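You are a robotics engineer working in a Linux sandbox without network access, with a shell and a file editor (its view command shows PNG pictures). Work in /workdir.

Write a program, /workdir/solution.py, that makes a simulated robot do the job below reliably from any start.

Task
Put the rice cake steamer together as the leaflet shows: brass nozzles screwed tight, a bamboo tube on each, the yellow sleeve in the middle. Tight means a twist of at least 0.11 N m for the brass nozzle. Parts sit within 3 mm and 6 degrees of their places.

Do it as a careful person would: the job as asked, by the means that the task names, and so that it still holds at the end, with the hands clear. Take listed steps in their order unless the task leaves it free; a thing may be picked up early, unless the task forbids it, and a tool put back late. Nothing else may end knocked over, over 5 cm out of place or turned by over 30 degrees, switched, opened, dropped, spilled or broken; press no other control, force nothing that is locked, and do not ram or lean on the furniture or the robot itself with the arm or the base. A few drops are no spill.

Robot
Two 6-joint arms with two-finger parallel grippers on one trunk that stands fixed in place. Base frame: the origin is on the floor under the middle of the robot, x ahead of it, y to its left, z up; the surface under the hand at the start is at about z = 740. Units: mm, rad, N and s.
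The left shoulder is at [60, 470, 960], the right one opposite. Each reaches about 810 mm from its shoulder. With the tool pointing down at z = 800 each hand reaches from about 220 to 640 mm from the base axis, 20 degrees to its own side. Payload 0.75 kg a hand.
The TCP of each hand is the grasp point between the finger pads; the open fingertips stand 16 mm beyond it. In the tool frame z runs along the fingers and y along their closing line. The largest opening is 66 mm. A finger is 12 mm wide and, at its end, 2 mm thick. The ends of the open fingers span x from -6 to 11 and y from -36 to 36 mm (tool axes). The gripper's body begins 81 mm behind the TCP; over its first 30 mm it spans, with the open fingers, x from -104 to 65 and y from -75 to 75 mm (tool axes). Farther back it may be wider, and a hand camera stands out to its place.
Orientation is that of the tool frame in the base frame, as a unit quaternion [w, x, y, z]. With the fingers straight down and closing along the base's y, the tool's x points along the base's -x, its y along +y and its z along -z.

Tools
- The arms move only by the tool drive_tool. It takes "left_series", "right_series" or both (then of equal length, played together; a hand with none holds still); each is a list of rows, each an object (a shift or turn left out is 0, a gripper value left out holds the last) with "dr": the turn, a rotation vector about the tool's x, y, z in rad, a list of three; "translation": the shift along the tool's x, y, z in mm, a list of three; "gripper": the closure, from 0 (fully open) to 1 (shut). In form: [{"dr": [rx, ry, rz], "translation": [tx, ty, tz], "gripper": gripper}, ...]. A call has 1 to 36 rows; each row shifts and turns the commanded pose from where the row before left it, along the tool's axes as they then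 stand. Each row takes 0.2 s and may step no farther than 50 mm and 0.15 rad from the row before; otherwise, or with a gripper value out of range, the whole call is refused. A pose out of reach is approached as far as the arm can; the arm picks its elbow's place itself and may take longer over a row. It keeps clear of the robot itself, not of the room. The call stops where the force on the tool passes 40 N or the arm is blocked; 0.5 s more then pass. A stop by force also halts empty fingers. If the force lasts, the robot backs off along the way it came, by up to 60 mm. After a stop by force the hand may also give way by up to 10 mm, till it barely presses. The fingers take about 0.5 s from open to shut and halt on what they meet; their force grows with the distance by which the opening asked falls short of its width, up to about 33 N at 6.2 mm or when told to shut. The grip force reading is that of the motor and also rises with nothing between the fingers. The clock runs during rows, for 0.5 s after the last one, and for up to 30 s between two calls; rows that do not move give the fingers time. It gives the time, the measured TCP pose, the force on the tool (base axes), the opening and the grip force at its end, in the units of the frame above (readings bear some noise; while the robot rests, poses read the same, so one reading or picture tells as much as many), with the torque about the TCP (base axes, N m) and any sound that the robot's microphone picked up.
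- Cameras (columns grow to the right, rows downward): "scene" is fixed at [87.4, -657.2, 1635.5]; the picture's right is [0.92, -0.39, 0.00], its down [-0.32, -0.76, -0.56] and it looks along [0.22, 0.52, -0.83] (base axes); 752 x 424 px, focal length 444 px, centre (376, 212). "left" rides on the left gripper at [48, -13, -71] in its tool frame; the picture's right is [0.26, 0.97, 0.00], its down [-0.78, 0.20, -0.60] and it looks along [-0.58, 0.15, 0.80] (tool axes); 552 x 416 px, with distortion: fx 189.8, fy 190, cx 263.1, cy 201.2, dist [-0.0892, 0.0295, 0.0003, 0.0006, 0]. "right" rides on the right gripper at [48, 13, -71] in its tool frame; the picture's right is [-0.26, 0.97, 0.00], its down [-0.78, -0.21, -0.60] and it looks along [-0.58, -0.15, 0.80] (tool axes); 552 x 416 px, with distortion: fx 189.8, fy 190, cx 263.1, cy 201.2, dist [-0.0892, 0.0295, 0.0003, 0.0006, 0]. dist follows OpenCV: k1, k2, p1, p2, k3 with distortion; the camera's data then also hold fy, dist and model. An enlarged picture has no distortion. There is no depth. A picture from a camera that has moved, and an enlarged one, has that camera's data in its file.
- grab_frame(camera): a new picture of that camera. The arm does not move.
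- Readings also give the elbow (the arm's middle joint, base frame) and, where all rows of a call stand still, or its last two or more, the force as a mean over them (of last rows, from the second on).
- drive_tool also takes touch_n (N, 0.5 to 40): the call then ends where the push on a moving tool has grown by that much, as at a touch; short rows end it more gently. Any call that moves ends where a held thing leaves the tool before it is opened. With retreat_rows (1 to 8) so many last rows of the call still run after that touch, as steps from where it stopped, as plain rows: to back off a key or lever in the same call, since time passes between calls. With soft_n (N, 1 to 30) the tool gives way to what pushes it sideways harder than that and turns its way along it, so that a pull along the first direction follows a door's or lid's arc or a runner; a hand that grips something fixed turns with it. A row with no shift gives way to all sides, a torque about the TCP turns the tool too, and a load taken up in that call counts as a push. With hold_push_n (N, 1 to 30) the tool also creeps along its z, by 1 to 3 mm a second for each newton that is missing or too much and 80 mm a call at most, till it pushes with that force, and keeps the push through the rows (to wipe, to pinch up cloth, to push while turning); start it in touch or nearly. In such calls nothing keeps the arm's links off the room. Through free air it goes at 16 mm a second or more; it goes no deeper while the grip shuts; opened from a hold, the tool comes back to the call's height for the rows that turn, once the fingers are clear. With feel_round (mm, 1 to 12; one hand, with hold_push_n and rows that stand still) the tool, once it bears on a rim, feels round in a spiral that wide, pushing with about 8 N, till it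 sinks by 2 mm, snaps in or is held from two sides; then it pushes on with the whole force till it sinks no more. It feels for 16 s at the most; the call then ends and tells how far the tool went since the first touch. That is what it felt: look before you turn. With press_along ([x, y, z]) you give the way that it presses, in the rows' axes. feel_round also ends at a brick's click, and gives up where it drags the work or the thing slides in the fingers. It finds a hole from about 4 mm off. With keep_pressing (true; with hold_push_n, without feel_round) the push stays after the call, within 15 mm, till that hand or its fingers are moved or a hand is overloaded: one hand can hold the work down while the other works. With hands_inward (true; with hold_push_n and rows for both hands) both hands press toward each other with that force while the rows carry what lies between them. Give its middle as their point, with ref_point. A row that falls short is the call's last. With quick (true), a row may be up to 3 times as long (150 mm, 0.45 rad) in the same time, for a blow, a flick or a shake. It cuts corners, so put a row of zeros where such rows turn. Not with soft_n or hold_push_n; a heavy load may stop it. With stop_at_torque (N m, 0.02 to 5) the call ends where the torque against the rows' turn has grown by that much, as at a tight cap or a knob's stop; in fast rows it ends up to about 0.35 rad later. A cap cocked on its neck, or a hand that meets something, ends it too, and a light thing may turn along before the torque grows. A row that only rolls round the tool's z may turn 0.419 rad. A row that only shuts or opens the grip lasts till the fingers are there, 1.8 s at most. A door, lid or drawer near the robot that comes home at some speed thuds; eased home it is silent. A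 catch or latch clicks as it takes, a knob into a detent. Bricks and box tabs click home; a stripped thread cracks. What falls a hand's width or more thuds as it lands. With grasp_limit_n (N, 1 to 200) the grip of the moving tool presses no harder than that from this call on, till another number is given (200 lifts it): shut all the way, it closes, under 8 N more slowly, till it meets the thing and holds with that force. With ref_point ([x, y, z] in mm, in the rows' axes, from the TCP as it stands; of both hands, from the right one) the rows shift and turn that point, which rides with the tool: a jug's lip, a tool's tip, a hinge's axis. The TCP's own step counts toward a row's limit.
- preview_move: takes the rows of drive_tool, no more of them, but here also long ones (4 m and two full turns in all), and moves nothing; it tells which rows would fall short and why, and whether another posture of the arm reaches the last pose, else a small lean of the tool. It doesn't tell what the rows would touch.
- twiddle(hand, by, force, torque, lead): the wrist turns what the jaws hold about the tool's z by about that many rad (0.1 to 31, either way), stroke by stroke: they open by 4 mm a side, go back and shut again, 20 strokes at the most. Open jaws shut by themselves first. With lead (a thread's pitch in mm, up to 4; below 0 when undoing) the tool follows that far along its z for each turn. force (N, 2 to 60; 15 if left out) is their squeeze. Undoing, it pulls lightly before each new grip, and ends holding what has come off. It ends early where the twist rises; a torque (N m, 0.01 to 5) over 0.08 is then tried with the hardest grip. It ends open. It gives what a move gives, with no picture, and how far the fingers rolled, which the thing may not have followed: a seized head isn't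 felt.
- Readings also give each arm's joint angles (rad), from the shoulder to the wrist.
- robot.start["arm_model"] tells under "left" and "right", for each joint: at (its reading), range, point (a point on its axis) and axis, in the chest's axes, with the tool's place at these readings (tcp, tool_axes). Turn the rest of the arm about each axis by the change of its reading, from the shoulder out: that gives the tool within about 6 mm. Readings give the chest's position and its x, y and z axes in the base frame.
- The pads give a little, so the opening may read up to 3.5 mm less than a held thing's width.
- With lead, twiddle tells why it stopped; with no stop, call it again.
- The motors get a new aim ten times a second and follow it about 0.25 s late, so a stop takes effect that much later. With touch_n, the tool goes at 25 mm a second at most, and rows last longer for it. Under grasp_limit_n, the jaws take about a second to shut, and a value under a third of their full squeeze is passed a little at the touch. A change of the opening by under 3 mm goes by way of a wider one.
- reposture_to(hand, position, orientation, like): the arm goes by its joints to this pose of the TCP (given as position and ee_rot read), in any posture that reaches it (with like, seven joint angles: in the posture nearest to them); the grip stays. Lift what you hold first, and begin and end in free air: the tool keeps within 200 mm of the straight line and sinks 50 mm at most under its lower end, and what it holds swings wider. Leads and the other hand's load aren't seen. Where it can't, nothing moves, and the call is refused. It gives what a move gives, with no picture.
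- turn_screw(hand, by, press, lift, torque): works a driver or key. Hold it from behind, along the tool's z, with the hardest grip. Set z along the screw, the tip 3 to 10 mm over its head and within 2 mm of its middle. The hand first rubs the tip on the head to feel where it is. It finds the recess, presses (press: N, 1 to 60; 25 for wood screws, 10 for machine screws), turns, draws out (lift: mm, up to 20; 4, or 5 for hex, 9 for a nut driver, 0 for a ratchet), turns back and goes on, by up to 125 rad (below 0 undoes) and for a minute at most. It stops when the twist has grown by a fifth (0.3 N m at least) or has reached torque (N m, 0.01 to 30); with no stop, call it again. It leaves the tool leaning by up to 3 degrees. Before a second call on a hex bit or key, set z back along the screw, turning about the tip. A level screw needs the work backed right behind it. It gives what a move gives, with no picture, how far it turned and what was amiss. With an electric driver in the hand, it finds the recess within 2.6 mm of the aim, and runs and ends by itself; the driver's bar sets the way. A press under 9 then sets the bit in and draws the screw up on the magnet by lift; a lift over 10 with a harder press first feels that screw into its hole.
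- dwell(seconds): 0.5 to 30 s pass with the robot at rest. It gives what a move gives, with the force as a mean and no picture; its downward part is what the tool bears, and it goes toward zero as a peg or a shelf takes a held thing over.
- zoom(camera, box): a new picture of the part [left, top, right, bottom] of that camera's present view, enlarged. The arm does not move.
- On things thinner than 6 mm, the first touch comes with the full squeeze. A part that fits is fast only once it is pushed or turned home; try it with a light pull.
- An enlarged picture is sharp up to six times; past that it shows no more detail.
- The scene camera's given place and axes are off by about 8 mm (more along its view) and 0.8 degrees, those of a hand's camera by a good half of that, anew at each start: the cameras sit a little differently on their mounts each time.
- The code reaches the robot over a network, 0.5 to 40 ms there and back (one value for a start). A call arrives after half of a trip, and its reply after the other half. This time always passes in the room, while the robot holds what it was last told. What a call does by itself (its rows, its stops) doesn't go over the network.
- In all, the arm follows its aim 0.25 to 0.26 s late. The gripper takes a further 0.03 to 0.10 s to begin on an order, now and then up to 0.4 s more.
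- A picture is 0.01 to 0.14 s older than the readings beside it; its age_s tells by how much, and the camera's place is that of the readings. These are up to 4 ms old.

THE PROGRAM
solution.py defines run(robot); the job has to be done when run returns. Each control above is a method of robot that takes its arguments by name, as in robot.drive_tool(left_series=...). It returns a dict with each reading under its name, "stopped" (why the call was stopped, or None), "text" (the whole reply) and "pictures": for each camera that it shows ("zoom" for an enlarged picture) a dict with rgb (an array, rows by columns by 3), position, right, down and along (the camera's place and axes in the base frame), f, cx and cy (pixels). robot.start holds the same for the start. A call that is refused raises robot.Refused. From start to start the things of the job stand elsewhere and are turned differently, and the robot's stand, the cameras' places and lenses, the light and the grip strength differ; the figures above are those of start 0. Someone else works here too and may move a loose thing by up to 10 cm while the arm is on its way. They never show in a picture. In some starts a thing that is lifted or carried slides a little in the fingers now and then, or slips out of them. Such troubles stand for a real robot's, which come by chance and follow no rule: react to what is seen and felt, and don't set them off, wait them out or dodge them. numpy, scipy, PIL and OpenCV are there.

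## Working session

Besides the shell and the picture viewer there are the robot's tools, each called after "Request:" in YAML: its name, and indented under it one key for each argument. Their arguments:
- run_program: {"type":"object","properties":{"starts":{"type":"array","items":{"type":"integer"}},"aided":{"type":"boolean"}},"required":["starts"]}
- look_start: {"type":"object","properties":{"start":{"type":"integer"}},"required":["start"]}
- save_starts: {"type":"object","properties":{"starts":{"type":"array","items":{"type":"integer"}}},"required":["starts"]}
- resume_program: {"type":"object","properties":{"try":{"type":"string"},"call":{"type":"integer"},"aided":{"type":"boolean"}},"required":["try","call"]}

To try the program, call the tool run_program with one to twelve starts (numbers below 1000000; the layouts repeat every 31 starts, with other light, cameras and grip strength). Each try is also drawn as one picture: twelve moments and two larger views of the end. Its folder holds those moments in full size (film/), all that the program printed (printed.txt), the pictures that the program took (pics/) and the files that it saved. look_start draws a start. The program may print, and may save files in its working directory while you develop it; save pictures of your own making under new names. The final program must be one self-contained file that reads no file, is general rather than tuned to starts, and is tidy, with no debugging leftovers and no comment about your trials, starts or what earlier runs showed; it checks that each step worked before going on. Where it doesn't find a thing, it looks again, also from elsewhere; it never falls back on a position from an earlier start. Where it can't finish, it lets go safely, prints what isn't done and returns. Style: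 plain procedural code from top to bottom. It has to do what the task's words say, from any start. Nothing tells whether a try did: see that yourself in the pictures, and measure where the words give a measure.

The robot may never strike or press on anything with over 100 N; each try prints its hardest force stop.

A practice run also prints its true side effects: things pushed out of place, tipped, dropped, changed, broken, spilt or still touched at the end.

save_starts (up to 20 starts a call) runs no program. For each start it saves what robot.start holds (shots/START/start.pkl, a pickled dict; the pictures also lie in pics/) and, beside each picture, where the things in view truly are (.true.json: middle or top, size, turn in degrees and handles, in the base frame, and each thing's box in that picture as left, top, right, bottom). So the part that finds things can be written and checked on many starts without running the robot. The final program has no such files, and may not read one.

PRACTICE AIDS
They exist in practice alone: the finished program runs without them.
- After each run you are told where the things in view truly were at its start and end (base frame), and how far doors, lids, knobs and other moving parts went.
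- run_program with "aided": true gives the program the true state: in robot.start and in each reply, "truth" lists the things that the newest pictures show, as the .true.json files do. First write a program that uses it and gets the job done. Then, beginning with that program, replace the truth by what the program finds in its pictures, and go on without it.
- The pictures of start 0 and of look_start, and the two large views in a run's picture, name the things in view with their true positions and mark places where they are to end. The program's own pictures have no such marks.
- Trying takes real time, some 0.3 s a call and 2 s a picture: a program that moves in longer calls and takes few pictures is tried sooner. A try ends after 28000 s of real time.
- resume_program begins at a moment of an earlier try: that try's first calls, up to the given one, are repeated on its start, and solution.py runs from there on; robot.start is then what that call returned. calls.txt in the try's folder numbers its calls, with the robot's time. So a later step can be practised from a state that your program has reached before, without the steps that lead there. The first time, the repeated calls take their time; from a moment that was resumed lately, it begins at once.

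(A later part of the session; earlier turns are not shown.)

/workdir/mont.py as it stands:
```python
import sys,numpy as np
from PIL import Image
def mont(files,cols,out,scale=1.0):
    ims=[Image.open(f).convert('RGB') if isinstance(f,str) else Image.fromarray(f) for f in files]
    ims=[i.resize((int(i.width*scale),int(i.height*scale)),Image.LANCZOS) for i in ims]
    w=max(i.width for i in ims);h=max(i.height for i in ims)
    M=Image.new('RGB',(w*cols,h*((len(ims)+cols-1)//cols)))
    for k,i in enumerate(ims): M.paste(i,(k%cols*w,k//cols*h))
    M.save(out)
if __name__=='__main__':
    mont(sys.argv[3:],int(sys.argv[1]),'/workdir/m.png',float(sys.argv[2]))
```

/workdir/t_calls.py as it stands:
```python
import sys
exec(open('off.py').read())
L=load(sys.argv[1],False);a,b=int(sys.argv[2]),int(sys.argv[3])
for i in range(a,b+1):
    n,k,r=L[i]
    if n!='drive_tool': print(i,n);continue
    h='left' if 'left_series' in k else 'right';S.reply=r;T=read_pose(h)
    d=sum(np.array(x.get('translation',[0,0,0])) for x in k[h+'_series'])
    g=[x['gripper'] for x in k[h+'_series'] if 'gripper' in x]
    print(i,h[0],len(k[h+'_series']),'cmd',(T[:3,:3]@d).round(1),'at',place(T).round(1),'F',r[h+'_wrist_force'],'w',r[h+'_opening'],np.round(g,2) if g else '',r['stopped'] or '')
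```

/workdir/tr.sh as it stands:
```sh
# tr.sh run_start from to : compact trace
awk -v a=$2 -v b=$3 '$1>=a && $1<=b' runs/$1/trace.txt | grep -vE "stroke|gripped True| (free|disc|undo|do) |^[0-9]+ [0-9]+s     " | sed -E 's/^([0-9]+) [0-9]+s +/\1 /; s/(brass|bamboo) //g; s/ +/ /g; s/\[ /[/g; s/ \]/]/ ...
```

View /workdir/runs/025_start13/film.png

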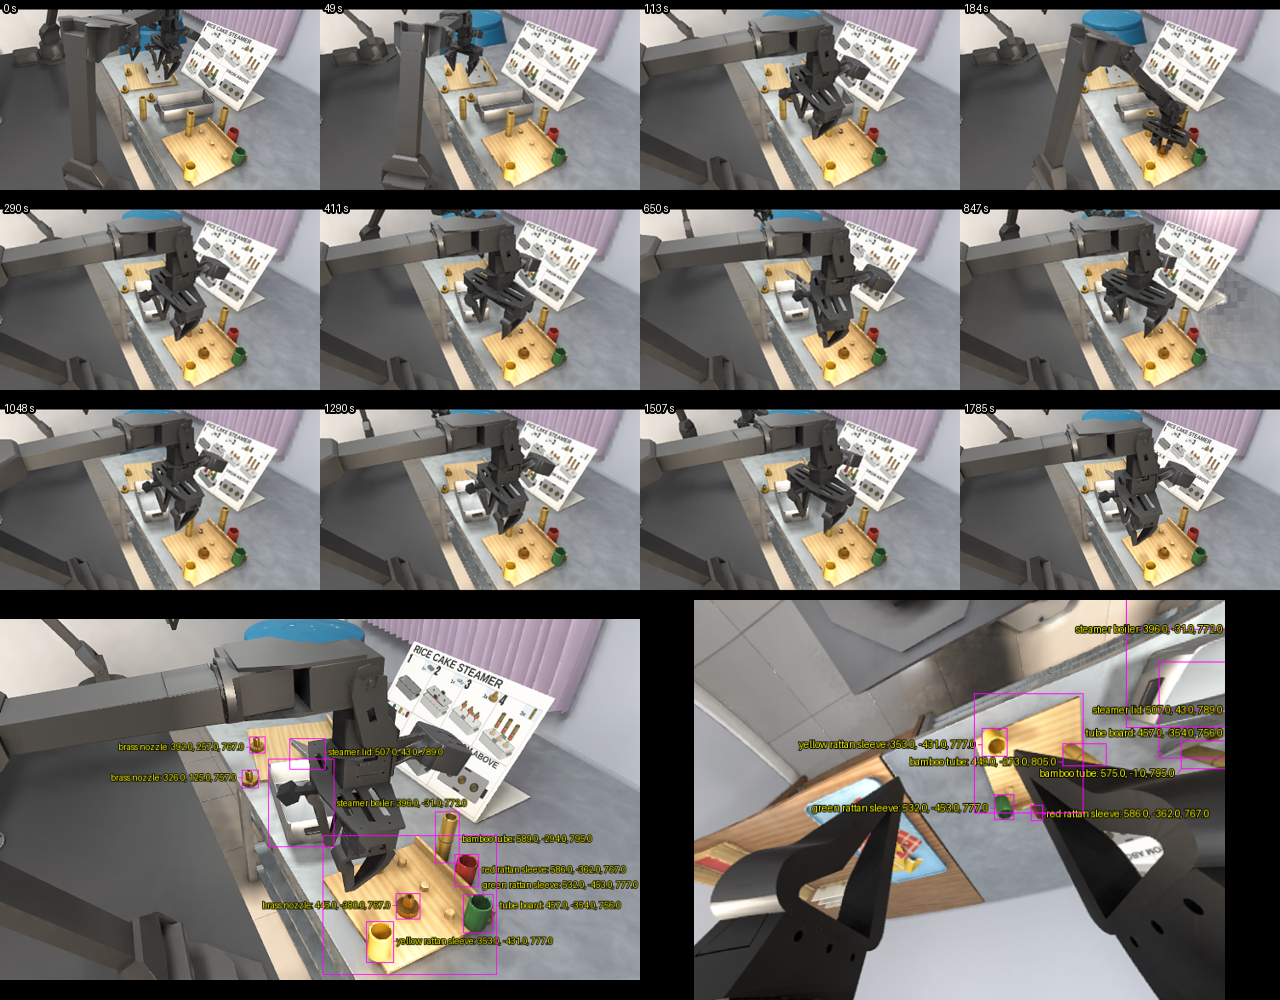

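```bash
cd /workdir && ls runs/025_start13/d01[4-7]* && python mont.py 2 1.0 runs/025_start13/d0144* runs/025_start13/d0154* runs/025_start13/d0158* runs/025_start13/d0175* ; cat x_twist.py | head -40; for s in 0 1 5 8 9 10 11 13 14 15; do echo -n "$s: "; grep gripped runs/025_start$s/trace.txt | awk '{printf "%s ",$NF}' | cut -c1-60; echo; done
```

```text
runs/025_start13/d0144_lid.jpg
runs/025_start13/d0154_boiler.jpg
runs/025_start13/d0158_lid.jpg
runs/025_start13/d0175_boiler.jpg

def disc_test(nz):
    hand = min(SIDE, key=lambda hand: length(place(nz.pose) - shoulder(hand)))
    def tr():
        S.robot.grab_frame(camera=hand)
        c=[u for u in S.robot.truth if u['name'].endswith('nozzle')];u=min(c,key=lambda u:length(middle(nz)-u['centre']))
        l=[u for u in S.robot.truth if u['name'].endswith('lid')]
        return u['yaw'],l and l[0]['yaw']
    roll(hand, SIDE[hand] * motors(hand)[5])
    jaws(hand,56)
    T=pointing(place(nz.pose)+19*Z,yaw_of(tool(hand))+np.pi)
    line(hand,at(5*Z)@T,40);settle(hand,T,within=0.5)
    fr=[]
    for a in (0.03,)*5+(-0.03,)*6: roll(hand,a);fr.append(twist(hand))
    note('free',np.round(fr,2),tr())
    jaws(hand,0);note('disc',opening(hand),S.reply[hand+'_grasp_force'],tr())
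    out=[]
    for k in range(16): roll(hand,-0.02 if k<8 else -0.07);out.append(f"{twist(hand):.2f}/{tr()[0]:.0f}")
    note('undo',*out);out=[]
    for k in range(48):
        roll(hand,0.025);y=tr();out.append(f"{twist(hand):.2f}/{y[0]:.0f}/{y[1]}".replace('.0 ',' '))
        if twist(hand)>0.36: break
    note('do',*out)
    jaws(hand,56);rise(hand,40)
    measure(look(hand, [nz]), nz, (3, 3, 2), (2, 2, 0));join_lid_and_boiler(at(place(nz.pose - seat("nozzle", nz.stud))) @ S.lid.pose)
@wrap('screw')
def _(old,nz):
    old(nz)
    if sum(t.tight for t in S.things)==1: disc_test(nz)
0: 32.3 32.7 32.8 32.8 33.3 33.1 32.8 33.7 32.9 32.8 33.0 

1: 33.1 33.1 32.7 32.7 32.9 32.6 33.1 32.3 32.9 33.4 32.8 33.4 

5: 32.8 33.1 33.0 33.2 33.4 32.8 33.3 32.3 32.9 33.1 32.9 32.4 

8: 33.1 32.8 33.3 0.1 32.7 33.5 32.8 33.0 32.9 33.1 33.1 33.3 3

9: 33.3 33.1 32.9 32.9 32.7 33.2 33.1 32.9 32.8 33.4 33.4 33.0 

10: 25.1 24.8 25.2 24.6 24.7 25.1 25.1 24.7 24.5 25.0 

11: 19.4 19.6 20.4 19.7 20.4 20.1 20.2 19.8 19.9 19.8 20.0 20.3 

13: 32.5 33.0 32.9 32.8 

14: 29.6 29.3 29.3 28.8 28.4 29.0 29.0 29.2 29.0 

15: 32.7 32.7 33.2 33.1 33.6 33.0 33.2 33.2 33.1 32.8 32.8 32.8 
```

View /workdir/m.png

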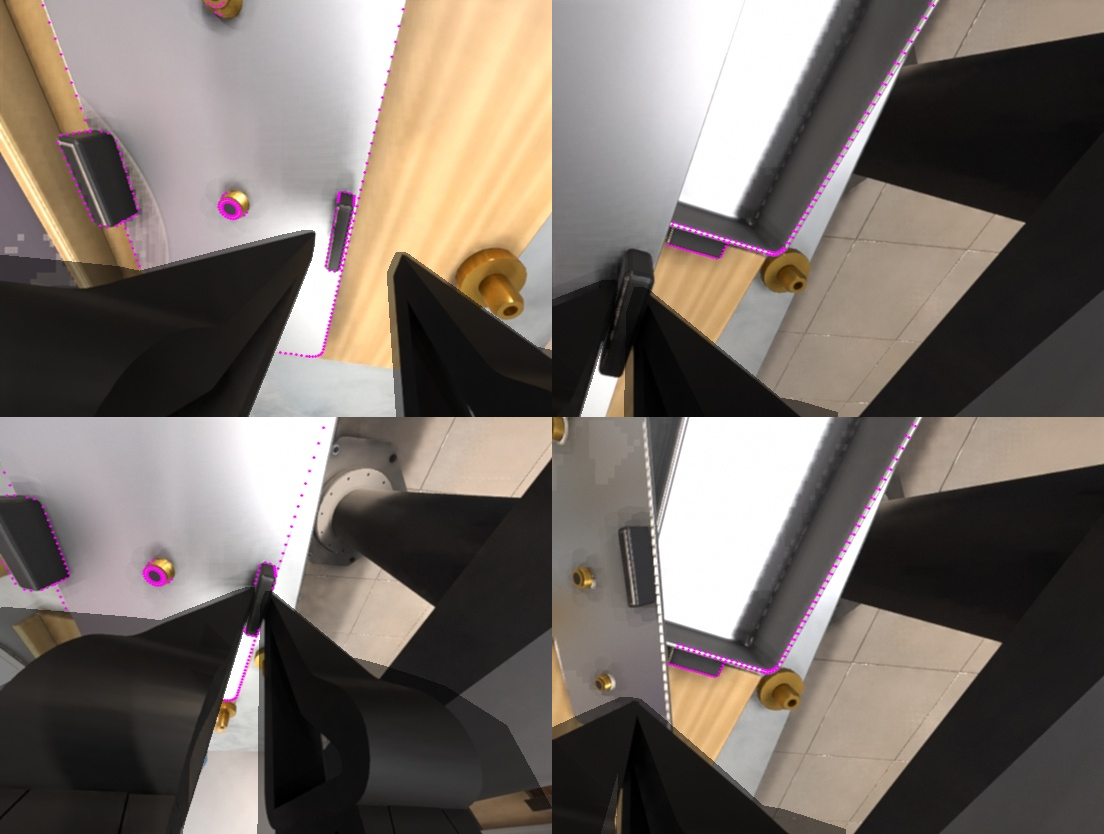

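```bash
cd /workdir && for s in 0 1 5 8 9 10 11 14 15; do echo "== $s"; grep -E "stroke|EVENT" runs/025_start$s/trace.txt | awk '$5>2.0 || /EVENT/ || ($5<1.8 && NF>21)' | sed -E 's/ +/ /g; s/0\././g; s/stroke //; s/EVENT.*left the tool.*/LEFT/' | awk '!($4==2.58 && NF<24)' | cut -c1-190; done
```

```text
== 0
238 335s right 3.01 idle .04 [.05 .03 .05 .05 .05 . .03 .01 .09 .21] [ 1.6 .8 -.6] 16.9 32.6
347 477s right 2.58 idle .05 [ .01 .04 .05 -.01 .03 .03 . .03 .03 .02 .02] [ .7 . -1.8] 16.8 32.7
376 505s right 3.14 idle .04 [.04 .06 .07 .03 .05 .07 .05 .06 .02 .02 .14 .17 .16] [ 4.4 -1. -1.3] 16.7 33.0
505 663s right 3.05 idle .10 [-.04 .02 . .01 -.07 -.07 -.05 -.03 .02 .11 .14] [-.5 .1 -.3] 16.6 33.1
== 1
171 270s right .86 idle .02 [ .03 .02 .02 .05 .05 .02 -.02] [ .5 -. -. ] 16.4 33.0
219 322s right 2.58 idle .02 [ .01 . .01 .05 .05 .01 -.01 .04 -. -.03 -.01] [ .5 -.3 -1.7] 16.8 33.0
242 345s right 3.01 idle .03 [-.01 -.03 -.03 -. -. . -.02 .01 .11 .2 ] [ 1.5 1.2 -.6] 16.3 32.8
366 492s left 3.05 idle .01 [ .02 .02 .06 .04 .02 .01 -.01 .05 .06 .13 .24] [-.5 -.3 -2. ] 17.1 33.0
464 608s left 2.58 idle .02 [ .06 .09 .02 -. .04 -. -.02 .03 .03 .02 .01] [ 2.5 -.9 -1.6] 16.6 32.5
488 633s left 3.01 idle .05 [ .03 -.01 -.06 .03 .04 -.02 -. -.05 .11 .14] [-.4 1.1 -.2] 17.3 32.5
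== 5
274 393s right 2.58 idle .02 [ .03 .01 -.01 .04 .04 . .04 .06 .03 .03 -.01] [ .9 -.7 -1.6] 16.6 33.2
296 416s right 3.01 idle -.02 [.08 .09 .1 .05 .08 .06 .08 .09 .07 .23] [-.3 .5 -1.1] 16.9 32.9
429 572s left 3.09 idle .04 [-.02 .01 -.02 -.01 .01 -.01 -.03 .01 .05 .14 .12 .17] [ .1 -1.4 -.9] 17.2 33.0
575 741s left 3.05 idle -.02 [.04 .03 .01 .02 .05 .02 .04 .03 .02 .13 .2 ] [-. -2. -1.1] 17.3 33.1
== 8
338 518s right 2.58 idle -.00 [ .06 .09 .02 .06 .06 .07 .06 .02 -.02 .01 .07] [ .8 -.7 -1.9] 17.0 32.8
360 542s right 3.01 idle .01 [ .04 -.01 .02 .01 .06 .03 .06 .07 .15 .17] [ 1.2 .9 -1.1] 17.1 32.7
463 674s right 2.58 idle .04 [ .04 .04 .07 . .03 .01 -.01 .01 .01 .03 .03] [ .5 -.3 -1.7] 16.7 32.9
493 705s right 3.18 idle .00 [.05 .04 .04 .05 .05 .02 .03 .05 .04 .03 .03 .06 .16 .2 ] [ .1 .3 -1.1] 16.7 32.8
628 869s left 3.09 idle .07 [-.02 .02 -.01 .01 -.01 .02 -. .04 -.03 .11 .16 .14] [ 3. 3.4 -1. ] 16.6 32.6
== 9
272 412s right .86 idle .04 [ .02 -.03 .02 .01 -. -.01 -.01] [ .8 .6 -1. ] 17.2 33.6
343 486s right 3.05 idle .01 [-. .02 -.01 .03 .01 -. . -.01 .01 .12 .23] [-1.9 1.4 -1.1] 16.6 33.0
443 609s left 2.58 idle .05 [ .02 .02 .03 .01 .02 -.01 -. -.03 .01 -.03 -.02] [ .6 -.2 -1.8] 16.4 33.5
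471 637s left 3.09 idle .04 [-. .01 -.01 . -.01 -.02 -.03 -.01 .07 .04 .06 .2 ] [-1.3 -2.4 -.3] 17.2 33.2
599 776s left 3.05 idle -.02 [. .03 . .05 .05 .06 .07 .06 .12 .17 .28] [ .4 -1.9 -1.1] 17.3 33.0
== 10
202 276s right 2.58 idle .01 [-.02 -. .03 -. .03 .01 .03 .01 .06 .04 .03] [ . -.5 -1. ] 17.3 24.6
229 303s right 3.05 idle .04 [ .02 -.01 -.01 -.05 .01 -.03 . .03 .03 .12 .18] [-2.3 1.1 -1.7] 16.6 25.0
332 441s right 2.58 idle .02 [ .04 .06 -. -. .05 .02 .05 .05 .06 .07 .03] [ .8 -.2 -1.8] 16.7 25.4
360 469s right 3.09 idle .01 [ .03 .03 .06 .04 .06 .03 .02 .03 .09 -.01 .14 .21] [ 1.4 .2 -1.2] 17.1 24.9
577 738s LEFT
== 11
202 312s right .86 idle -.01 [ .02 .02 .03 -.01 .03 .04 . ] [ .9 -.7 -1.2] 17.0 2.1
276 388s LEFT
491 672s right 3.05 idle .01 [ .03 -. .03 .05 .01 .01 .03 .02 .05 .12 .16] [-1.5 1. .2] 16.5 2.0
622 824s left 3.44 idle .05 [ .05 .02 -.02 .05 -.01 .06 .02 .01 .06 -.01 .12 .14 .06 .13 .08 .09 .11 -.02 .13 .04] [-1. -1.2 .1] 16.2 2.1
644 845s LEFT
731 970s LEFT
820 1102s left .86 idle .02 [.16 .07 .03 .16 .1 .04 .14 .03 .05] [ 1.6 -1.4 -3. ] 13.5 2.3
844 1128s left 1.72 idle .06 [ .11 -.01 -.03 .11 .03 -.04 .16 .04 .06] [-.7 -1. -1. ] 17.3 2.3
872 1156s left 2.58 idle .05 [ .15 .06 -.03 .13 . -.07 .08 .03 .12 . .06 .02 -.01] [ 2.4 -1.1 1.5] 13.5 19.9
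964 1292s LEFT
1074 1444s LEFT
1166 1578s LEFT
1257 1712s left .86 idle .09 [-.03 .06 -.02 -.05 .12 .06 -.05 .11 .1 ] [ .6 -1.5 1.7] 16.6 19.9
== 14
352 497s left 3.09 idle .02 [ .01 -. . .01 -.01 .01 .01 .02 .05 .09 .07 .19] [ 1.4 2.5 -.6] 16.2 29.4
457 625s left 2.58 idle .03 [ .01 -.01 -.01 -.02 .02 . .05 -.02 .05 -.03 .02] [ .7 -.4 1.6] 17.3 29.3
484 652s left 3.05 idle .05 [-.04 . -. -.02 -.03 . -.02 .02 .03 .1 .21] [.1 .5 .8] 17.2 29.0
564 752s left 1.72 idle .03 [ .04 .03 .01 .05 -. .05 -. ] [ 1.6 .4 -1.5] 17.0 29.3
615 805s left 3.05 idle .01 [.07 .1 .06 .02 .08 .07 .02 .06 .13 .05 .19] [ .1 1.6 -1.1] 16.9 29.1
== 15
219 319s right 1.72 idle .04 [.08 .09 .06 .06 .06 .01 .02 .05 .01] [ .3 -1.1 -.3] 16.8 33.7
272 374s right 3.05 idle .01 [.07 .07 .05 .09 .05 .06 .04 .04 .07 .15 .25] [-.8 -.9 -.3] 17.1 32.8
379 509s right 2.58 idle .05 [ .01 -. -.01 . .04 .01 .05 -.03 .03 -.01 .02] [ 1.8 -.5 -1.5] 17.1 33.1
404 535s right 3.01 idle .04 [ .02 -.02 .05 .07 .04 .01 .02 .04 .11 .18] [ 1. 1.1 -.9] 16.8 32.9
519 680s left 2.58 idle .03 [ .02 .01 -.01 .02 .02 .01 -.02 -.02 . -.04 -.01] [ .4 -.7 -.5] 16.6 32.5
543 706s left 3.09 idle -.02 [.09 .07 .09 .1 .07 .1 .09 .04 .13 .19 .13 .26] [ 1.3 2.7 -.6] 16.8 33.0
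```

```bash
cd /workdir && grep -hE " (free|disc|undo|do) " runs/02[23]_*/trace.txt | cut -c1-620 | head -24; grep -lE " undo " runs/02[23]_*/trace.txt
```

```text
271 369s free [ 0.01 -0.02 -0.02  0.   -0.03 -0.06 -0.04 -0.06 -0.04 -0.06 -0.05] (-78.0, -101.0)
273 370s disc 38.7 32.8 (-78.0, -101.0)
305 386s undo -0.19/-78 -0.12/-78 -0.15/-78 -0.21/-78 -0.23/-78 -0.22/-78 -0.17/-78 -0.22/-77 -0.21/-74 -0.19/-70 -0.18/-66 -0.13/-61 -0.09/-57 -0.08/-53 -0.09/-49 -0.06/-45
363 415s do -0.01/-46/-101.0 -0.00/-47/-101.0 0.03/-48/-101.0 0.02/-50/-101.0 0.03/-51/-101.0 0.02/-52/-101.0 0.04/-54/-101.0 0.05/-55/-101.0 0.04/-57/-101.0 0.06/-58/-101.0 0.05/-59/-101.0 0.06/-61/-101.0 0.10/-62/-101.0 0.10/-63/-101.0 0.10/-65/-101.0 0.11/-66/-101.0 0.09/-68/-101.0 0.14/-69/-101.0 0.14/-70/-101.0 0.15/-72/-101.0 0.17/-73/-101.0 0.20/-74/-101.0 0.15/-76/-101.0 0.18/-77/-101.0 0.18/-79/-101.0 0.17/-80/-101.0 0.21/-81/-101.0 0.33/-81/-101.0 0.47/-81/-101.0
269 340s free [ 0.02  0.02  0.01  0.04  0.01 -0.05 -0.04 -0.03 -0.05 -0.02 -0.03] (32.0, -87.0)
271 341s disc 39.4 25.7 (32.0, -87.0)
303 356s undo -0.14/33 -0.19/33 -0.18/34 -0.25/35 -0.23/36 -0.19/38 -0.21/39 -0.16/40 -0.16/44 -0.14/48 -0.09/53 -0.09/57 -0.03/61 -0.08/65 -0.05/69 -0.07/73
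387 396s do 0.06/73/-87.0 0.05/71/-87.0 0.05/70/-87.0 0.07/68/-87.0 0.05/67/-87.0 0.06/65/-87.0 0.05/64/-87.0 0.06/63/-87.0 0.10/61/-87.0 0.08/60/-87.0 0.05/58/-87.0 0.06/57/-87.0 0.08/56/-87.0 0.08/54/-87.0 0.09/53/-87.0 0.10/52/-87.0 0.13/50/-87.0 0.16/49/-87.0 0.13/48/-87.0 0.15/46/-87.0 0.15/45/-87.0 0.16/44/-87.0 0.21/43/-87.0 0.15/41/-87.0 0.23/40/-87.0 0.16/40/-87.0 0.20/40/-88.0 0.12/40/-88.0 0.11/40/-88.0 0.07/40/-88.0 -0.01/40/-88.0 -0.01/40/-87.0 0.13/40/-87.0 0.19/40/-87.0 0.24/39/-87.0 0.17/37/-88.0 0.25/37/-88.0 0.25/35/-88.0 0.20/33/-88.0 0.26/32/-88.0 0.29/32/-88.0 0.45/32/-88.0
400 546s free [ 0.03  0.01 -0.03  0.02  0.02 -0.06 -0.   -0.01 -0.06 -0.03 -0.06] (77.0, -81.0)
402 548s disc 38.0 30.5 (77.0, -81.0)
434 563s undo -0.16/77 -0.19/78 -0.20/79 -0.20/80 -0.18/82 -0.20/83 -0.16/84 -0.15/85 -0.13/89 -0.11/94 -0.12/97 -0.08/102 -0.06/106 -0.07/110 -0.08/114 -0.05/118
508 600s do 0.02/117/-81.0 -0.00/116/-81.0 0.00/114/-81.0 0.03/113/-81.0 0.05/112/-81.0 0.06/110/-81.0 0.05/109/-81.0 0.06/108/-81.0 0.06/106/-81.0 0.06/105/-81.0 0.03/103/-81.0 0.07/102/-81.0 0.05/101/-81.0 0.06/100/-81.0 0.07/99/-81.0 0.12/97/-81.0 0.11/96/-81.0 0.11/95/-81.0 0.13/94/-81.0 0.10/92/-81.0 0.07/92/-81.0 0.15/92/-81.0 0.17/90/-81.0 0.12/89/-81.0 0.14/88/-81.0 0.24/87/-81.0 0.19/86/-81.0 0.17/85/-81.0 0.21/83/-81.0 0.22/82/-81.0 0.23/81/-81.0 0.21/80/-81.0 0.24/80/-81.0 0.35/79/-81.0 0.24/77/-81.0 0.33/77/-81.0 0.40/77/-81.0
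273 364s free [ 0.01  0.03  0.01 -0.    0.03 -0.02 -0.01 -0.03  0.02 -0.03 -0.04] (55.0, 90.0)
275 365s disc 37.3 25.3 (55.0, 90.0)
307 381s undo -0.10/55 -0.17/56 -0.17/57 -0.21/58 -0.18/59 -0.21/60 -0.15/62 -0.18/63 -0.17/67 -0.13/71 -0.11/75 -0.07/79 -0.03/84 -0.05/88 -0.05/92 -0.03/96
371 414s do 0.07/95/91.0 0.10/94/91.0 0.05/92/91.0 0.11/91/91.0 0.05/89/91.0 0.09/88/91.0 0.10/87/91.0 0.06/85/91.0 0.10/84/91.0 0.07/82/91.0 0.07/81/91.0 0.09/79/91.0 0.11/78/91.0 0.11/77/91.0 0.15/76/91.0 0.15/74/91.0 0.14/73/91.0 0.12/71/91.0 0.18/70/91.0 0.19/69/91.0 0.20/67/91.0 0.20/66/91.0 0.20/65/91.0 0.22/64/91.0 0.19/62/91.0 0.22/61/91.0 0.22/59/91.0 0.22/58/90.0 0.22/56/90.0 0.23/55/90.0 0.32/55/90.0 0.37/54/90.0
404 561s free [ 0.    0.06 -0.02  0.07 -0.01 -0.02 -0.05 -0.04 -0.03 -0.01 -0.03] (159.0, -61.0)
406 563s disc 37.5 33.4 (159.0, -61.0)
438 579s undo -0.07/159 -0.07/159 -0.14/159 -0.20/160 -0.23/160 -0.18/161 -0.22/162 -0.18/163 -0.19/167 -0.16/172 -0.14/176 -0.12/180 -0.07/-176 -0.05/-172 -0.02/-167 -0.07/-164
496 608s do 0.03/-164/-61.0 0.04/-166/-61.0 0.10/-167/-61.0 0.04/-169/-61.0 0.05/-170/-61.0 0.03/-172/-61.0 0.09/-173/-61.0 0.05/-174/-61.0 0.06/-176/-61.0 0.07/-177/-61.0 0.05/-178/-61.0 0.06/-180/-61.0 0.11/179/-61.0 0.13/178/-61.0 0.13/176/-61.0 0.14/175/-61.0 0.16/174/-61.0 0.13/172/-61.0 0.18/171/-61.0 0.19/170/-61.0 0.15/168/-62.0 0.16/167/-62.0 0.19/165/-62.0 0.23/164/-62.0 0.25/163/-62.0 0.22/161/-62.0 0.14/159/-62.0 0.25/159/-62.0 0.41/159/-62.0
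337 453s free [ 0.   -0.   -0.01 -0.01  0.01 -0.02 -0.05 -0.06 -0.08 -0.02 -0.05] (-99.0, -69.0)
339 454s disc 37.3 33.3 (-99.0, -69.0)
371 469s undo -0.10/-98 -0.19/-98 -0.21/-97 -0.22/-96 -0.21/-95 -0.19/-94 -0.20/-93 -0.26/-92 -0.19/-88 -0.14/-83 -0.10/-79 -0.14/-75 -0.08/-71 -0.08/-67 -0.07/-63 -0.06/-59
435 500s do 0.03/-59/-69.0 0.05/-61/-69.0 0.00/-62/-69.0 0.02/-64/-69.0 0.03/-65/-69.0 0.01/-67/-69.0 0.05/-68/-69.0 0.03/-69/-69.0 0.04/-71/-69.0 0.07/-72/-69.0 0.05/-74/-69.0 0.06/-75/-69.0 0.06/-76/-69.0 0.08/-78/-69.0 0.12/-79/-69.0 0.12/-80/-69.0 0.08/-82/-69.0 0.15/-83/-69.0 0.15/-84/-69.0 0.14/-86/-69.0 0.15/-87/-69.0 0.18/-88/-69.0 0.14/-90/-69.0 0.19/-91/-69.0 0.17/-93/-69.0 0.15/-94/-69.0 0.18/-95/-69.0 0.19/-97/-69.0 0.18/-98/-69.0 0.24/-99/-69.0 0.32/-99/-70.0 0.36/-99/-70.0
runs/023_start1/trace.txt
runs/023_start10/trace.txt
runs/023_start4/trace.txt
runs/023_start6/trace.txt
runs/023_start8/trace.txt
runs/023_start9/trace.txt
```

```bash
cd /workdir && python t_calls.py 025_start11 265 277 | cut -c1-130; python t_calls.py 025_start10 566 578 | cut -c1-130; sh tr.sh 025_start14 60 260 | cut -c1-150| head -40
```

```text
265 r 2 cmd [ 0.   0.  -0.1] at [ 357.4 -108.5  842. ] F [3.3, 6.3, -0.2] w 17.0  
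266 r 2 cmd [ 0.   0.  -0.1] at [ 357.4 -108.4  842. ] F [4.5, 5.6, -0.3] w 17.0  
267 r 2 cmd [-0.   0.  -0.1] at [ 357.5 -108.5  841.9] F [4.1, 5.2, 0.2] w 17.0  
268 r 2 cmd [ 0.   0.  -0.1] at [ 357.6 -108.6  841.9] F [4.6, 4.7, -0.3] w 17.0  
269 r 2 cmd [ 0.   0.  -0.1] at [ 357.7 -108.8  841.9] F [1.8, 2.1, 0.3] w 17.0  
270 r 2 cmd [-0.   0.  -0.1] at [ 357.8 -108.9  841.9] F [1.4, 2.1, 0.8] w 17.1  
271 r 2 cmd [-0.   0.  -0.1] at [ 357.5 -109.   842. ] F [0.5, 0.7, -0.3] w 17.1  
272 r 2 cmd [-0.   0.  -0.1] at [ 357.3 -109.   842. ] F [-0.1, 2.0, -0.1] w 16.9  
273 r 2 cmd [-0.   0.  -0.1] at [ 355.8 -107.5  841.7] F [2.5, 3.3, 1.0] w 17.0  
274 r 2 cmd [-0.   0.  -0.1] at [ 353.6 -106.1  841.8] F [-0.5, 1.4, -0.7] w 15.0  
275 r 2 cmd [ 0.   0.  -0.1] at [ 353.3 -104.7  842. ] F [2.5, 5.8, -0.1] w 13.6  
276 r 2 cmd [-0.   0.  -0.1] at [ 352.9 -104.3  842.3] F [0.4, 0.0, -0.4] w 0.0  stopped in row 2 (right hand): the held thing lef
277 r 1 cmd [0. 0. 0.] at [ 352.9 -104.4  842.3] F [-1.8, -3.0, -1.6] w 16.0 [0.76] 
566 l 2 cmd [-0.  -0.  -0.1] at [437.7  32.  842.2] F [2.6, -2.8, -3.0] w 17.4  
567 l 2 cmd [-0.  -0.  -0.1] at [437.2  31.6 843.4] F [-6.7, 8.6, -5.1] w 17.4  
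568 l 2 cmd [-0.  -0.  -0.1] at [437.6  31.5 842.3] F [-3.8, 3.9, -5.2] w 17.2  
569 l 2 cmd [-0.  -0.  -0.1] at [437.3  31.4 842.4] F [-4.0, 3.6, -3.9] w 17.2  
570 l 2 cmd [-0.  -0.  -0.1] at [437.5  31.2 843.3] F [-5.8, 6.4, -5.0] w 17.2  
571 l 2 cmd [-0.  -0.  -0.1] at [438.   31.4 843.3] F [-0.2, 0.2, -3.5] w 16.8  
572 l 2 cmd [-0.  -0.  -0.1] at [438.   31.5 843. ] F [5.1, -6.2, -2.1] w 16.7  
573 l 2 cmd [-0.  -0.  -0.1] at [438.2  32.8 841. ] F [-1.1, 0.4, -4.1] w 17.0  
574 l 2 cmd [-0.  -0.  -0.1] at [439.9  34.6 839.6] F [7.5, -7.9, 0.1] w 16.4  
575 l 2 cmd [-0.  -0.  -0.1] at [441.6  36.2 839.6] F [3.0, -1.5, -4.0] w 14.8  
576 l 2 cmd [-0.  -0.  -0.1] at [443.4  36.5 839.8] F [0.1, 1.9, -4.5] w 12.8  
577 l 2 cmd [-0.  -0.  -0.1] at [444.9  38.1 840.1] F [-2.4, 3.4, -0.2] w 0.0  stopped in row 2 (left hand): the held thing left t
578 l 1 cmd [0. 0. 0.] at [444.9  38.1 840.1] F [-1.8, 2.7, -0.5] w 15.8 [0.76] 
63 SURVEY 0 [[-0.6,-0.2,0.0,0.4,2.4,0.4],[0.0,-0.1,-0.3,0.5,1.1,-0.2]]
63 STEP drawing the boiler within reach 
63 grasp left nozzle lean 0 cost 1.8 [437.2 116.7 740.] yaw10 to [330. 315. 740.5] yaw20
68 meas nozzle [437.6 116.6 740.9] yaw10 d [0.4 -0.1 0.9] 0.87 TRUE [442,114,757] -125 T0
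76 meas nozzle [328.6 318. 754.7] z[-0.2 0.3] yaw20 d [-0.1 0.8 -0.] 0.88 TRUE [335,316,772] -116 T0
82 lowered 0.1 in 5 at entry 0.8 end 0.8 [-0.2,0.1,4.4]
86 meas nozzle [330.6 315.4 740.5] yaw-0 d [0. 0. 0.5] 0.85 TRUE [337,313,757] -116 T0
86 STEP drawing the boiler within reach 
86 grasp left boiler lean 0 cost 0.0 [535.5 129.2 740.] yaw90 to 
91 meas boiler [534.8 127.9 739.8] yaw90 d [-0.7 -1.3 -0.2] 0.80 TRUE [540,125,772] -90 T0
108 meas boiler [399.5 82.3 739.2] yaw49 d [0.3 0.5 -0.8] 0.65 TRUE [404,80,772] -131 T0
108 STEP lid on 
108 grasp left lid lean 0 cost 0.2 [524.4 462.4 750.] yaw92 to [399.5 82.3 796.2] yaw49
112 meas lid [525. 462.6 750.9] z[-0.3 -0.2] yaw92 d [0.5 0.2 0.9] 0.82 TRUE [532,459,764] -88 T0
124 meas boiler [399.5 82.3 739.2] yaw49 d [0. 0. 0.] 0.07 TRUE [495,100,772] -131 T0
124 PRINT While lid on: the boiler isn't seen where it should be.
133 lowered -0.2 in 6 at entry 0.4 end 0.4 [-2.3,0.4,2.5]
136 STEP looking over the table 
198 SURVEY 1 [[-0.6,-0.2,0.0,0.4,2.4,0.4],[0.0,-0.1,-0.3,0.5,1.1,-0.2]]
198 STEP lid on 
198 grasp left lid lean 0 cost 0.2 [524.8 463.3 750.] yaw92 to [489.4 103.7 797.] yaw49
202 meas lid [525. 463.4 751.] z[0. -0.3] yaw92 d [0.1 0.2 1.] 0.82 TRUE [532,460,764] -88 T0
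211 meas boiler [489.7 102.6 739.9] yaw49 d [0.3 -1.1 -0.1] 0.67 TRUE [495,100,772] -131 T0
216 meas lid [492.5 102.2 825.8] z[-0.5 0.] yaw49 d [0.6 -0.2 -1.2] 0.75 TRUE [497,100,840] -131 T0
228 lowered 0.9 in 11 at entry 1.0 end 1.3 [-1.4,0.1,11.3]
230 STEP checking the steamer lid 1.4
234 meas lid [490.3 104.1 798.4] z[-0.1 -0.4] yaw49 d [-0.5 1.9 0.6] 0.79 TRUE [495,100,811] -131 T0
234 seated True 2.7 0.4 [489.8 103.3 739.3] yaw49 TRUE [495,100,772] -131 T0
234 STEP nozzles on lid 0.0
234 grasp left nozzle lean 0 cost 0.3 [385.1 225. 740.] yaw-120 to [444.5 51.2 814.9] yaw-130
239 meas nozzle [386.3 224.2 740.5] yaw-120 d [1.2 -0.9 0.5] 0.90 TRUE [391,223,757] 5 T0
248 meas nozzle [446.6 49.6 836.4] z[-0.6 0.3] yaw-130 d [1.1 -0.4 0.3] 0.75 TRUE [450,48,853] -5 T1
248 meas lid [490.8 102.1 797.7] z[-0.6 0.4] yaw48 d [0.5 -1.9 -0.6] 0.74 TRUE [495,100,811] -131 T0
254 lowered -0.1 in 5 at entry 0.8 end 0.6 [4.4,-5.3,6.4]
258 meas nozzle [444.6 49.9 814.9] z[-0.1 -0.] yaw-130 d [-0.5 0.5 0.9] 0.89 TRUE [449,48,831] -5 T0
258 STEP screwing a nozzle tight lid 2.0
```

```bash
cd /workdir && grep -B5 "PRINT While" runs/025_start1/trace.txt | sed -E 's/ +/ /g' | cut -c1-170; echo; grep -B22 "PRINT While putting" runs/025_start8/trace.txt | sed -E 's/ +/ /g' | cut -c1-150 | head -14; echo;  grep -B7 -A3 "PRINT While" runs/025_start15/trace.txt | sed -E 's/ +/ /g' | cut -c1-150; grep -B2 "PRINT While putting" runs/025_start10/trace.txt | sed -E 's/ +/ /g' | cut -c1-150
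```

```text
559 724s grasp right bamboo tube lean 65 cost 4.0 [479.8 -37.5 755.5] z[ 23.3 -52.3] yaw114.0 to [347.3 -39.2 823.5] z[0. 0.] yaw-20.0
565 734s meas bamboo tube [480.8 -38.2 755.6] z[ 22.9 -52.5] yaw-67.4 d [ 1. -0.7 0.1] 0.80 TRUE [501, -90, 754] -156 T90
569 739s gripped True 27.6 32.3
574 750s meas bamboo tube [347.6 -38.9 862.1] z[ 1.2 -0.7] yaw-20.1 d [-0.9 0.8 -0.4] 0.74 TRUE [349, -42, 916] -171 T180
574 750s meas brass nozzle [347.3 -39.2 811.5] z[0. 0.] yaw68.8 d [0. 0. 0.] 0.00 TRUE [342, -38, 826] -77 T0
574 750s PRINT While putting the tubes on: the brass nozzle isn't seen where it should be.
--
654 867s grasp right bamboo tube lean 65 cost 4.3 [485.7 -34.8 756.6] z[ 22.8 -52.6] yaw113.4 to [343.4 -36. 823.5] z[0. 0.] yaw140.0
660 879s meas bamboo tube [485.9 -35.8 755.7] z[ 22.3 -52.8] yaw-71.2 d [ 0.2 -0.9 -0.9] 0.80 TRUE [506, -88, 754] -157 T90
665 885s gripped True 27.7 32.9
671 898s meas bamboo tube [344.1 -35.5 867. ] z[ 0.2 -0.5] yaw139.9 d [ 0.1 -1. 0.8] 0.77 TRUE [344, -37, 920] -23 T179
671 898s meas brass nozzle [343.4 -36. 811.5] z[0. 0.] yaw67.2 d [0. 0. 0.] 0.00 TRUE [342, -38, 826] -77 T0
671 898s PRINT While putting the tubes on: the brass nozzle isn't seen where it should be.
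--
752 1018s grasp right bamboo tube lean 65 cost 5.1 [486. -34.6 754.1] z[ 22.2 -52.8] yaw112.8 to [342.8 -37.1 823.3] z[0. 0.] yaw40.0
758 1030s meas bamboo tube [486.2 -35.4 755.3] z[ 22.1 -52.9] yaw-67.4 d [ 0.2 -0.7 1.2] 0.80 TRUE [506, -87, 754] -157 T90
765 1038s gripped True 27.6 33.4
770 1048s meas bamboo tube [341.4 -36.3 862.5] z[0.4 0. ] yaw40.3 d [-1.1 0.6 0.8] 0.74 TRUE [341, -38, 916] -122 T180
770 1048s meas brass nozzle [342.8 -37.1 811.3] z[0. 0.] yaw67.4 d [0. 0. 0.] 0.00 TRUE [342, -38, 826] -77 T0
770 1048s PRINT While putting the tubes on: the brass nozzle isn't seen where it should be.
--
848 1166s grasp right bamboo tube lean 65 cost 6.5 [487.5 -34.9 756.6] z[ 22.2 -52.8] yaw112.8 to [342.6 -36.2 823.4] z[0. 0.] yaw90.0
854 1177s meas bamboo tube [488.1 -35.9 755.8] z[ 21.9 -53. ] yaw-68.3 d [ 0.6 -1. -0.8] 0.80 TRUE [508, -88, 754] -158 T90
859 1183s gripped True 27.9 32.8
865 1197s meas bamboo tube [343.8 -36.7 863.2] z[-0.4 1.7] yaw89.6 d [-0.5 -0.6 0.5] 0.76 TRUE [343, -37, 917] -72 T179
865 1197s meas brass nozzle [342.6 -36.2 811.4] z[0. 0.] yaw67.4 d [0. 0. 0.] 0.00 TRUE [342, -38, 826] -77 T0
865 1197s PRINT While putting the tubes on: the brass nozzle isn't seen where it should be.

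775 1069s gripped True 36.5 32.9
780 1080s meas red sleeve [383.9 45.3 946.5] z[ 0.1 -0.3] yaw0.0 d [0.1 0.4 0.1] 0.83 TRUE [375, 49, 972] 162 T0
780 1080s meas bamboo tube [387.1 50.8 823.1] z[-0.2 -0.1] yaw10.0 d [-0. -0.2 0.1] 0.75 TRUE [379, 55, 875] 45 T0
790 1089s lowered 109.9 in 10 at entry 1.2 end 1.2 [0.7, 4.3, 10.9]
795 1093s meas red sleeve [383.9 47.3 948. ] z[-0.1 -0.4] yaw0.0 d [-0. 0.3 -0.2] 0.92 TRUE [375, 51, 974] 162 T0
795 1093s meas bamboo tube [386.9 51. 823.4] z[-0.3 -0.2] yaw10.0 d [-0.2 0.2 0.3] 0.79 TRUE [379, 55, 875] 46 T0
807 1105s lowered 109.4 in 12 at entry 0.5 end 1.1 [1.0, 6.7, 10.7]
812 1109s meas red sleeve [383.6 46.3 951.3] z[-0.2 -0.9] yaw-0.2 d [ 0.1 -0.2 -0.1] 0.91 TRUE [375, 50, 977] 162 T1
812 1109s meas bamboo tube [386.7 50.6 823. ] z[-0.2 -0.1] yaw10.0 d [-0.2 -0.4 -0.4] 0.76 TRUE [379, 54, 875] 45 T0
821 1118s lowered 109.7 in 8 at entry 1.1 end 0.9 [0.9, 3.8, 9.7]
826 1122s meas red sleeve [382.8 45.9 946.4] z[-0.1 0.2] yaw0.1 d [0.3 0.2 0.2] 0.93 TRUE [374, 50, 972] 162 T0
826 1122s meas bamboo tube [386.9 50.8 823.2] z[-0.2 -0.1] yaw10.0 d [0.2 0.2 0.2] 0.77 TRUE [379, 54, 875] 45 T0
840 1135s lowered 108.1 in 13 at entry 0.2 end 2.1 [-1.4, -2.6, 9.4]
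845 1139s meas red sleeve [385.5 46.5 951.6] z[-0.9 -0.9] yaw-0.1 d [0.7 0.2 0.6] 0.68 TRUE [376, 50, 977] 163 T6

754 977s meas yellow sleeve [378.6 -28.7 951.1] z[-0.2 0.4] yaw0.1 d [-1. 0.3 0.9] 0.73 TRUE [372, -30, 974] 76 T1
754 977s meas bamboo tube [378.5 -28.8 821.1] z[-0.3 0.8] yaw129.9 d [-0.9 0.3 1.2] 0.63 TRUE [373, -29, 875] 100 T0
767 989s lowered 112.2 in 12 at entry 2.0 end 2.0 [0.9, -0.1, 9.4]
772 993s meas yellow sleeve [374.5 -26.7 951.9] z[-0.1 0.4] yaw-0.1 d [-3.2 0.7 0.4] 0.73 TRUE [371, -29, 975] 75 T2
772 993s meas bamboo tube [378. -28.6 821.3] z[-0.3 0.7] yaw129.9 d [-0.5 0.2 0.2] 0.68 TRUE [373, -28, 875] 100 T0
789 1009s lowered 3.4 in 16 at entry 0.8 end 1.3 [-1.6, -1.5, 10.6]
793 1013s meas yellow sleeve [367.5 -24.1 825. ] z[0.7 0.3] yaw0.0 d [-10.8 4.1 -0.4] 0.49 TRUE [374, -28, 848] 76 T0
793 1013s PRINT While putting the sleeves on: the yellow sleeve doesn't sit on its stud.
796 1020s STEP looking over the table cpu 77 lid 0.0
861 1103s SURVEY 1 [[-0.2, -0.1, -0.1, 1.5, -1.8, 0.5], [-0.7, 0.2, -0.8, 1.4, 0.0, -4.2]]
861 1103s boiler None [380.3 -28.9 739.7] z[0. 0.] yaw88.1
365 475s grasp left brass nozzle lean 0 cost 0.9 [314. 332.2 750. ] z[0. 0.] yaw-60.0 to [440.6 35.3 813.5] z[0. 0.] yaw-80.0
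373 492s meas brass nozzle [314. 332.2 750. ] z[0. 0.] yaw-60.0 d [0. 0. 0.] 0.05 TRUE [349, 375, 767] 126 T0
373 492s PRINT While putting the nozzles on: the brass nozzle isn't seen where it should be.
```

```bash
cd /workdir && grep -A24 "^845 " runs/025_start8/trace.txt | sed -E 's/ +/ /g' | cut -c1-150 | head -14;  grep -B1 "^775 " runs/025_start8/trace.txt | cut -c1-170; grep "grasp right red\|grasp left red" runs/025_start8/trace.txt | cut -c1-170; python mont.py 3 0.75 runs/025_start1/d0574_nozzle.jpg runs/025_start8/d0780_sleeve.jpg runs/025_start8/d0780_tube.jpg runs/025_start15/d0754_sleeve.jpg runs/025_start15/d0754_tube.jpg runs/025_start15/d0793_sleeve.jpg
```

```text
845 1139s meas red sleeve [385.5 46.5 951.6] z[-0.9 -0.9] yaw-0.1 d [0.7 0.2 0.6] 0.68 TRUE [376, 50, 977] 163 T6
845 1139s meas bamboo tube [386.5 50.7 823.2] z[-0.1 -0.1] yaw10.0 d [-0.4 -0. 0. ] 0.76 TRUE [379, 54, 875] 45 T0
856 1150s lowered 109.5 in 10 at entry 0.9 end 1.3 [-0.4, 4.6, 9.2]
861 1154s meas red sleeve [383.8 47.3 951.6] z[-0.1 -1.7] yaw0.0 d [ 0.6 0.3 -0.1] 0.73 TRUE [374, 51, 977] 164 T5
861 1154s meas bamboo tube [386.7 50.4 823.3] z[-0.2 -0.1] yaw10.0 d [ 0.2 -0.3 0.1] 0.72 TRUE [379, 54, 875] 45 T0
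873 1165s lowered 110.5 in 11 at entry 0.3 end 0.3 [0.3, 4.6, 9.2]
878 1169s meas red sleeve [384.1 47.7 949.6] z[-0.1 -0.7] yaw0.2 d [0.2 0.2 0.1] 0.76 TRUE [375, 52, 975] 164 T5
878 1169s meas bamboo tube [386.9 50.7 823.4] z[-0.2 -0.1] yaw10.0 d [0.1 0.3 0.1] 0.74 TRUE [379, 54, 875] 45 T0
888 1179s lowered 109.4 in 9 at entry 1.0 end 0.3 [1.5, 4.9, 8.6]
888 1179s PRINT While putting the sleeves on: the red sleeve doesn't go down into its place.
899 1195s lowered 1.6 in 8 at entry 1.8 end 1.8 [2.0, 0.0, 9.2]
902 1203s STEP looking over the table cpu 116 lid 0.0
964 1285s SURVEY 2 [[-2.5, -0.1, -1.1, 7.7, -0.5, 1.4], [-0.4, -0.3, 0.0, -0.9, -0.8, 2.4]]
964 1285s boiler None [383.6 -22.5 741.1] z[0. 0.] yaw89.9
772 1065s   meas red sleeve [ 558.3 -236.7  742. ] z[-0. -0.] yaw-20.0 d [ 0.1 -0.4  2. ] 0.72 TRUE [552, -231, 767] 141 T0
775 1069s   gripped True 36.5 32.9
766 1049s  grasp right red sleeve lean 50 cost 1.7 [ 558.2 -236.3  740. ] z[0. 0.] yaw-20.0 to [383.3  46.8 822.1] z[0. 0.] yaw0.0
1001 1345s  grasp right red sleeve lean 50 cost 5.5 [ 564.4 -236.2  740. ] z[0. 0.] yaw-20.0 to [386.   49.9 823. ] z[0. 0.] yaw0.0
```

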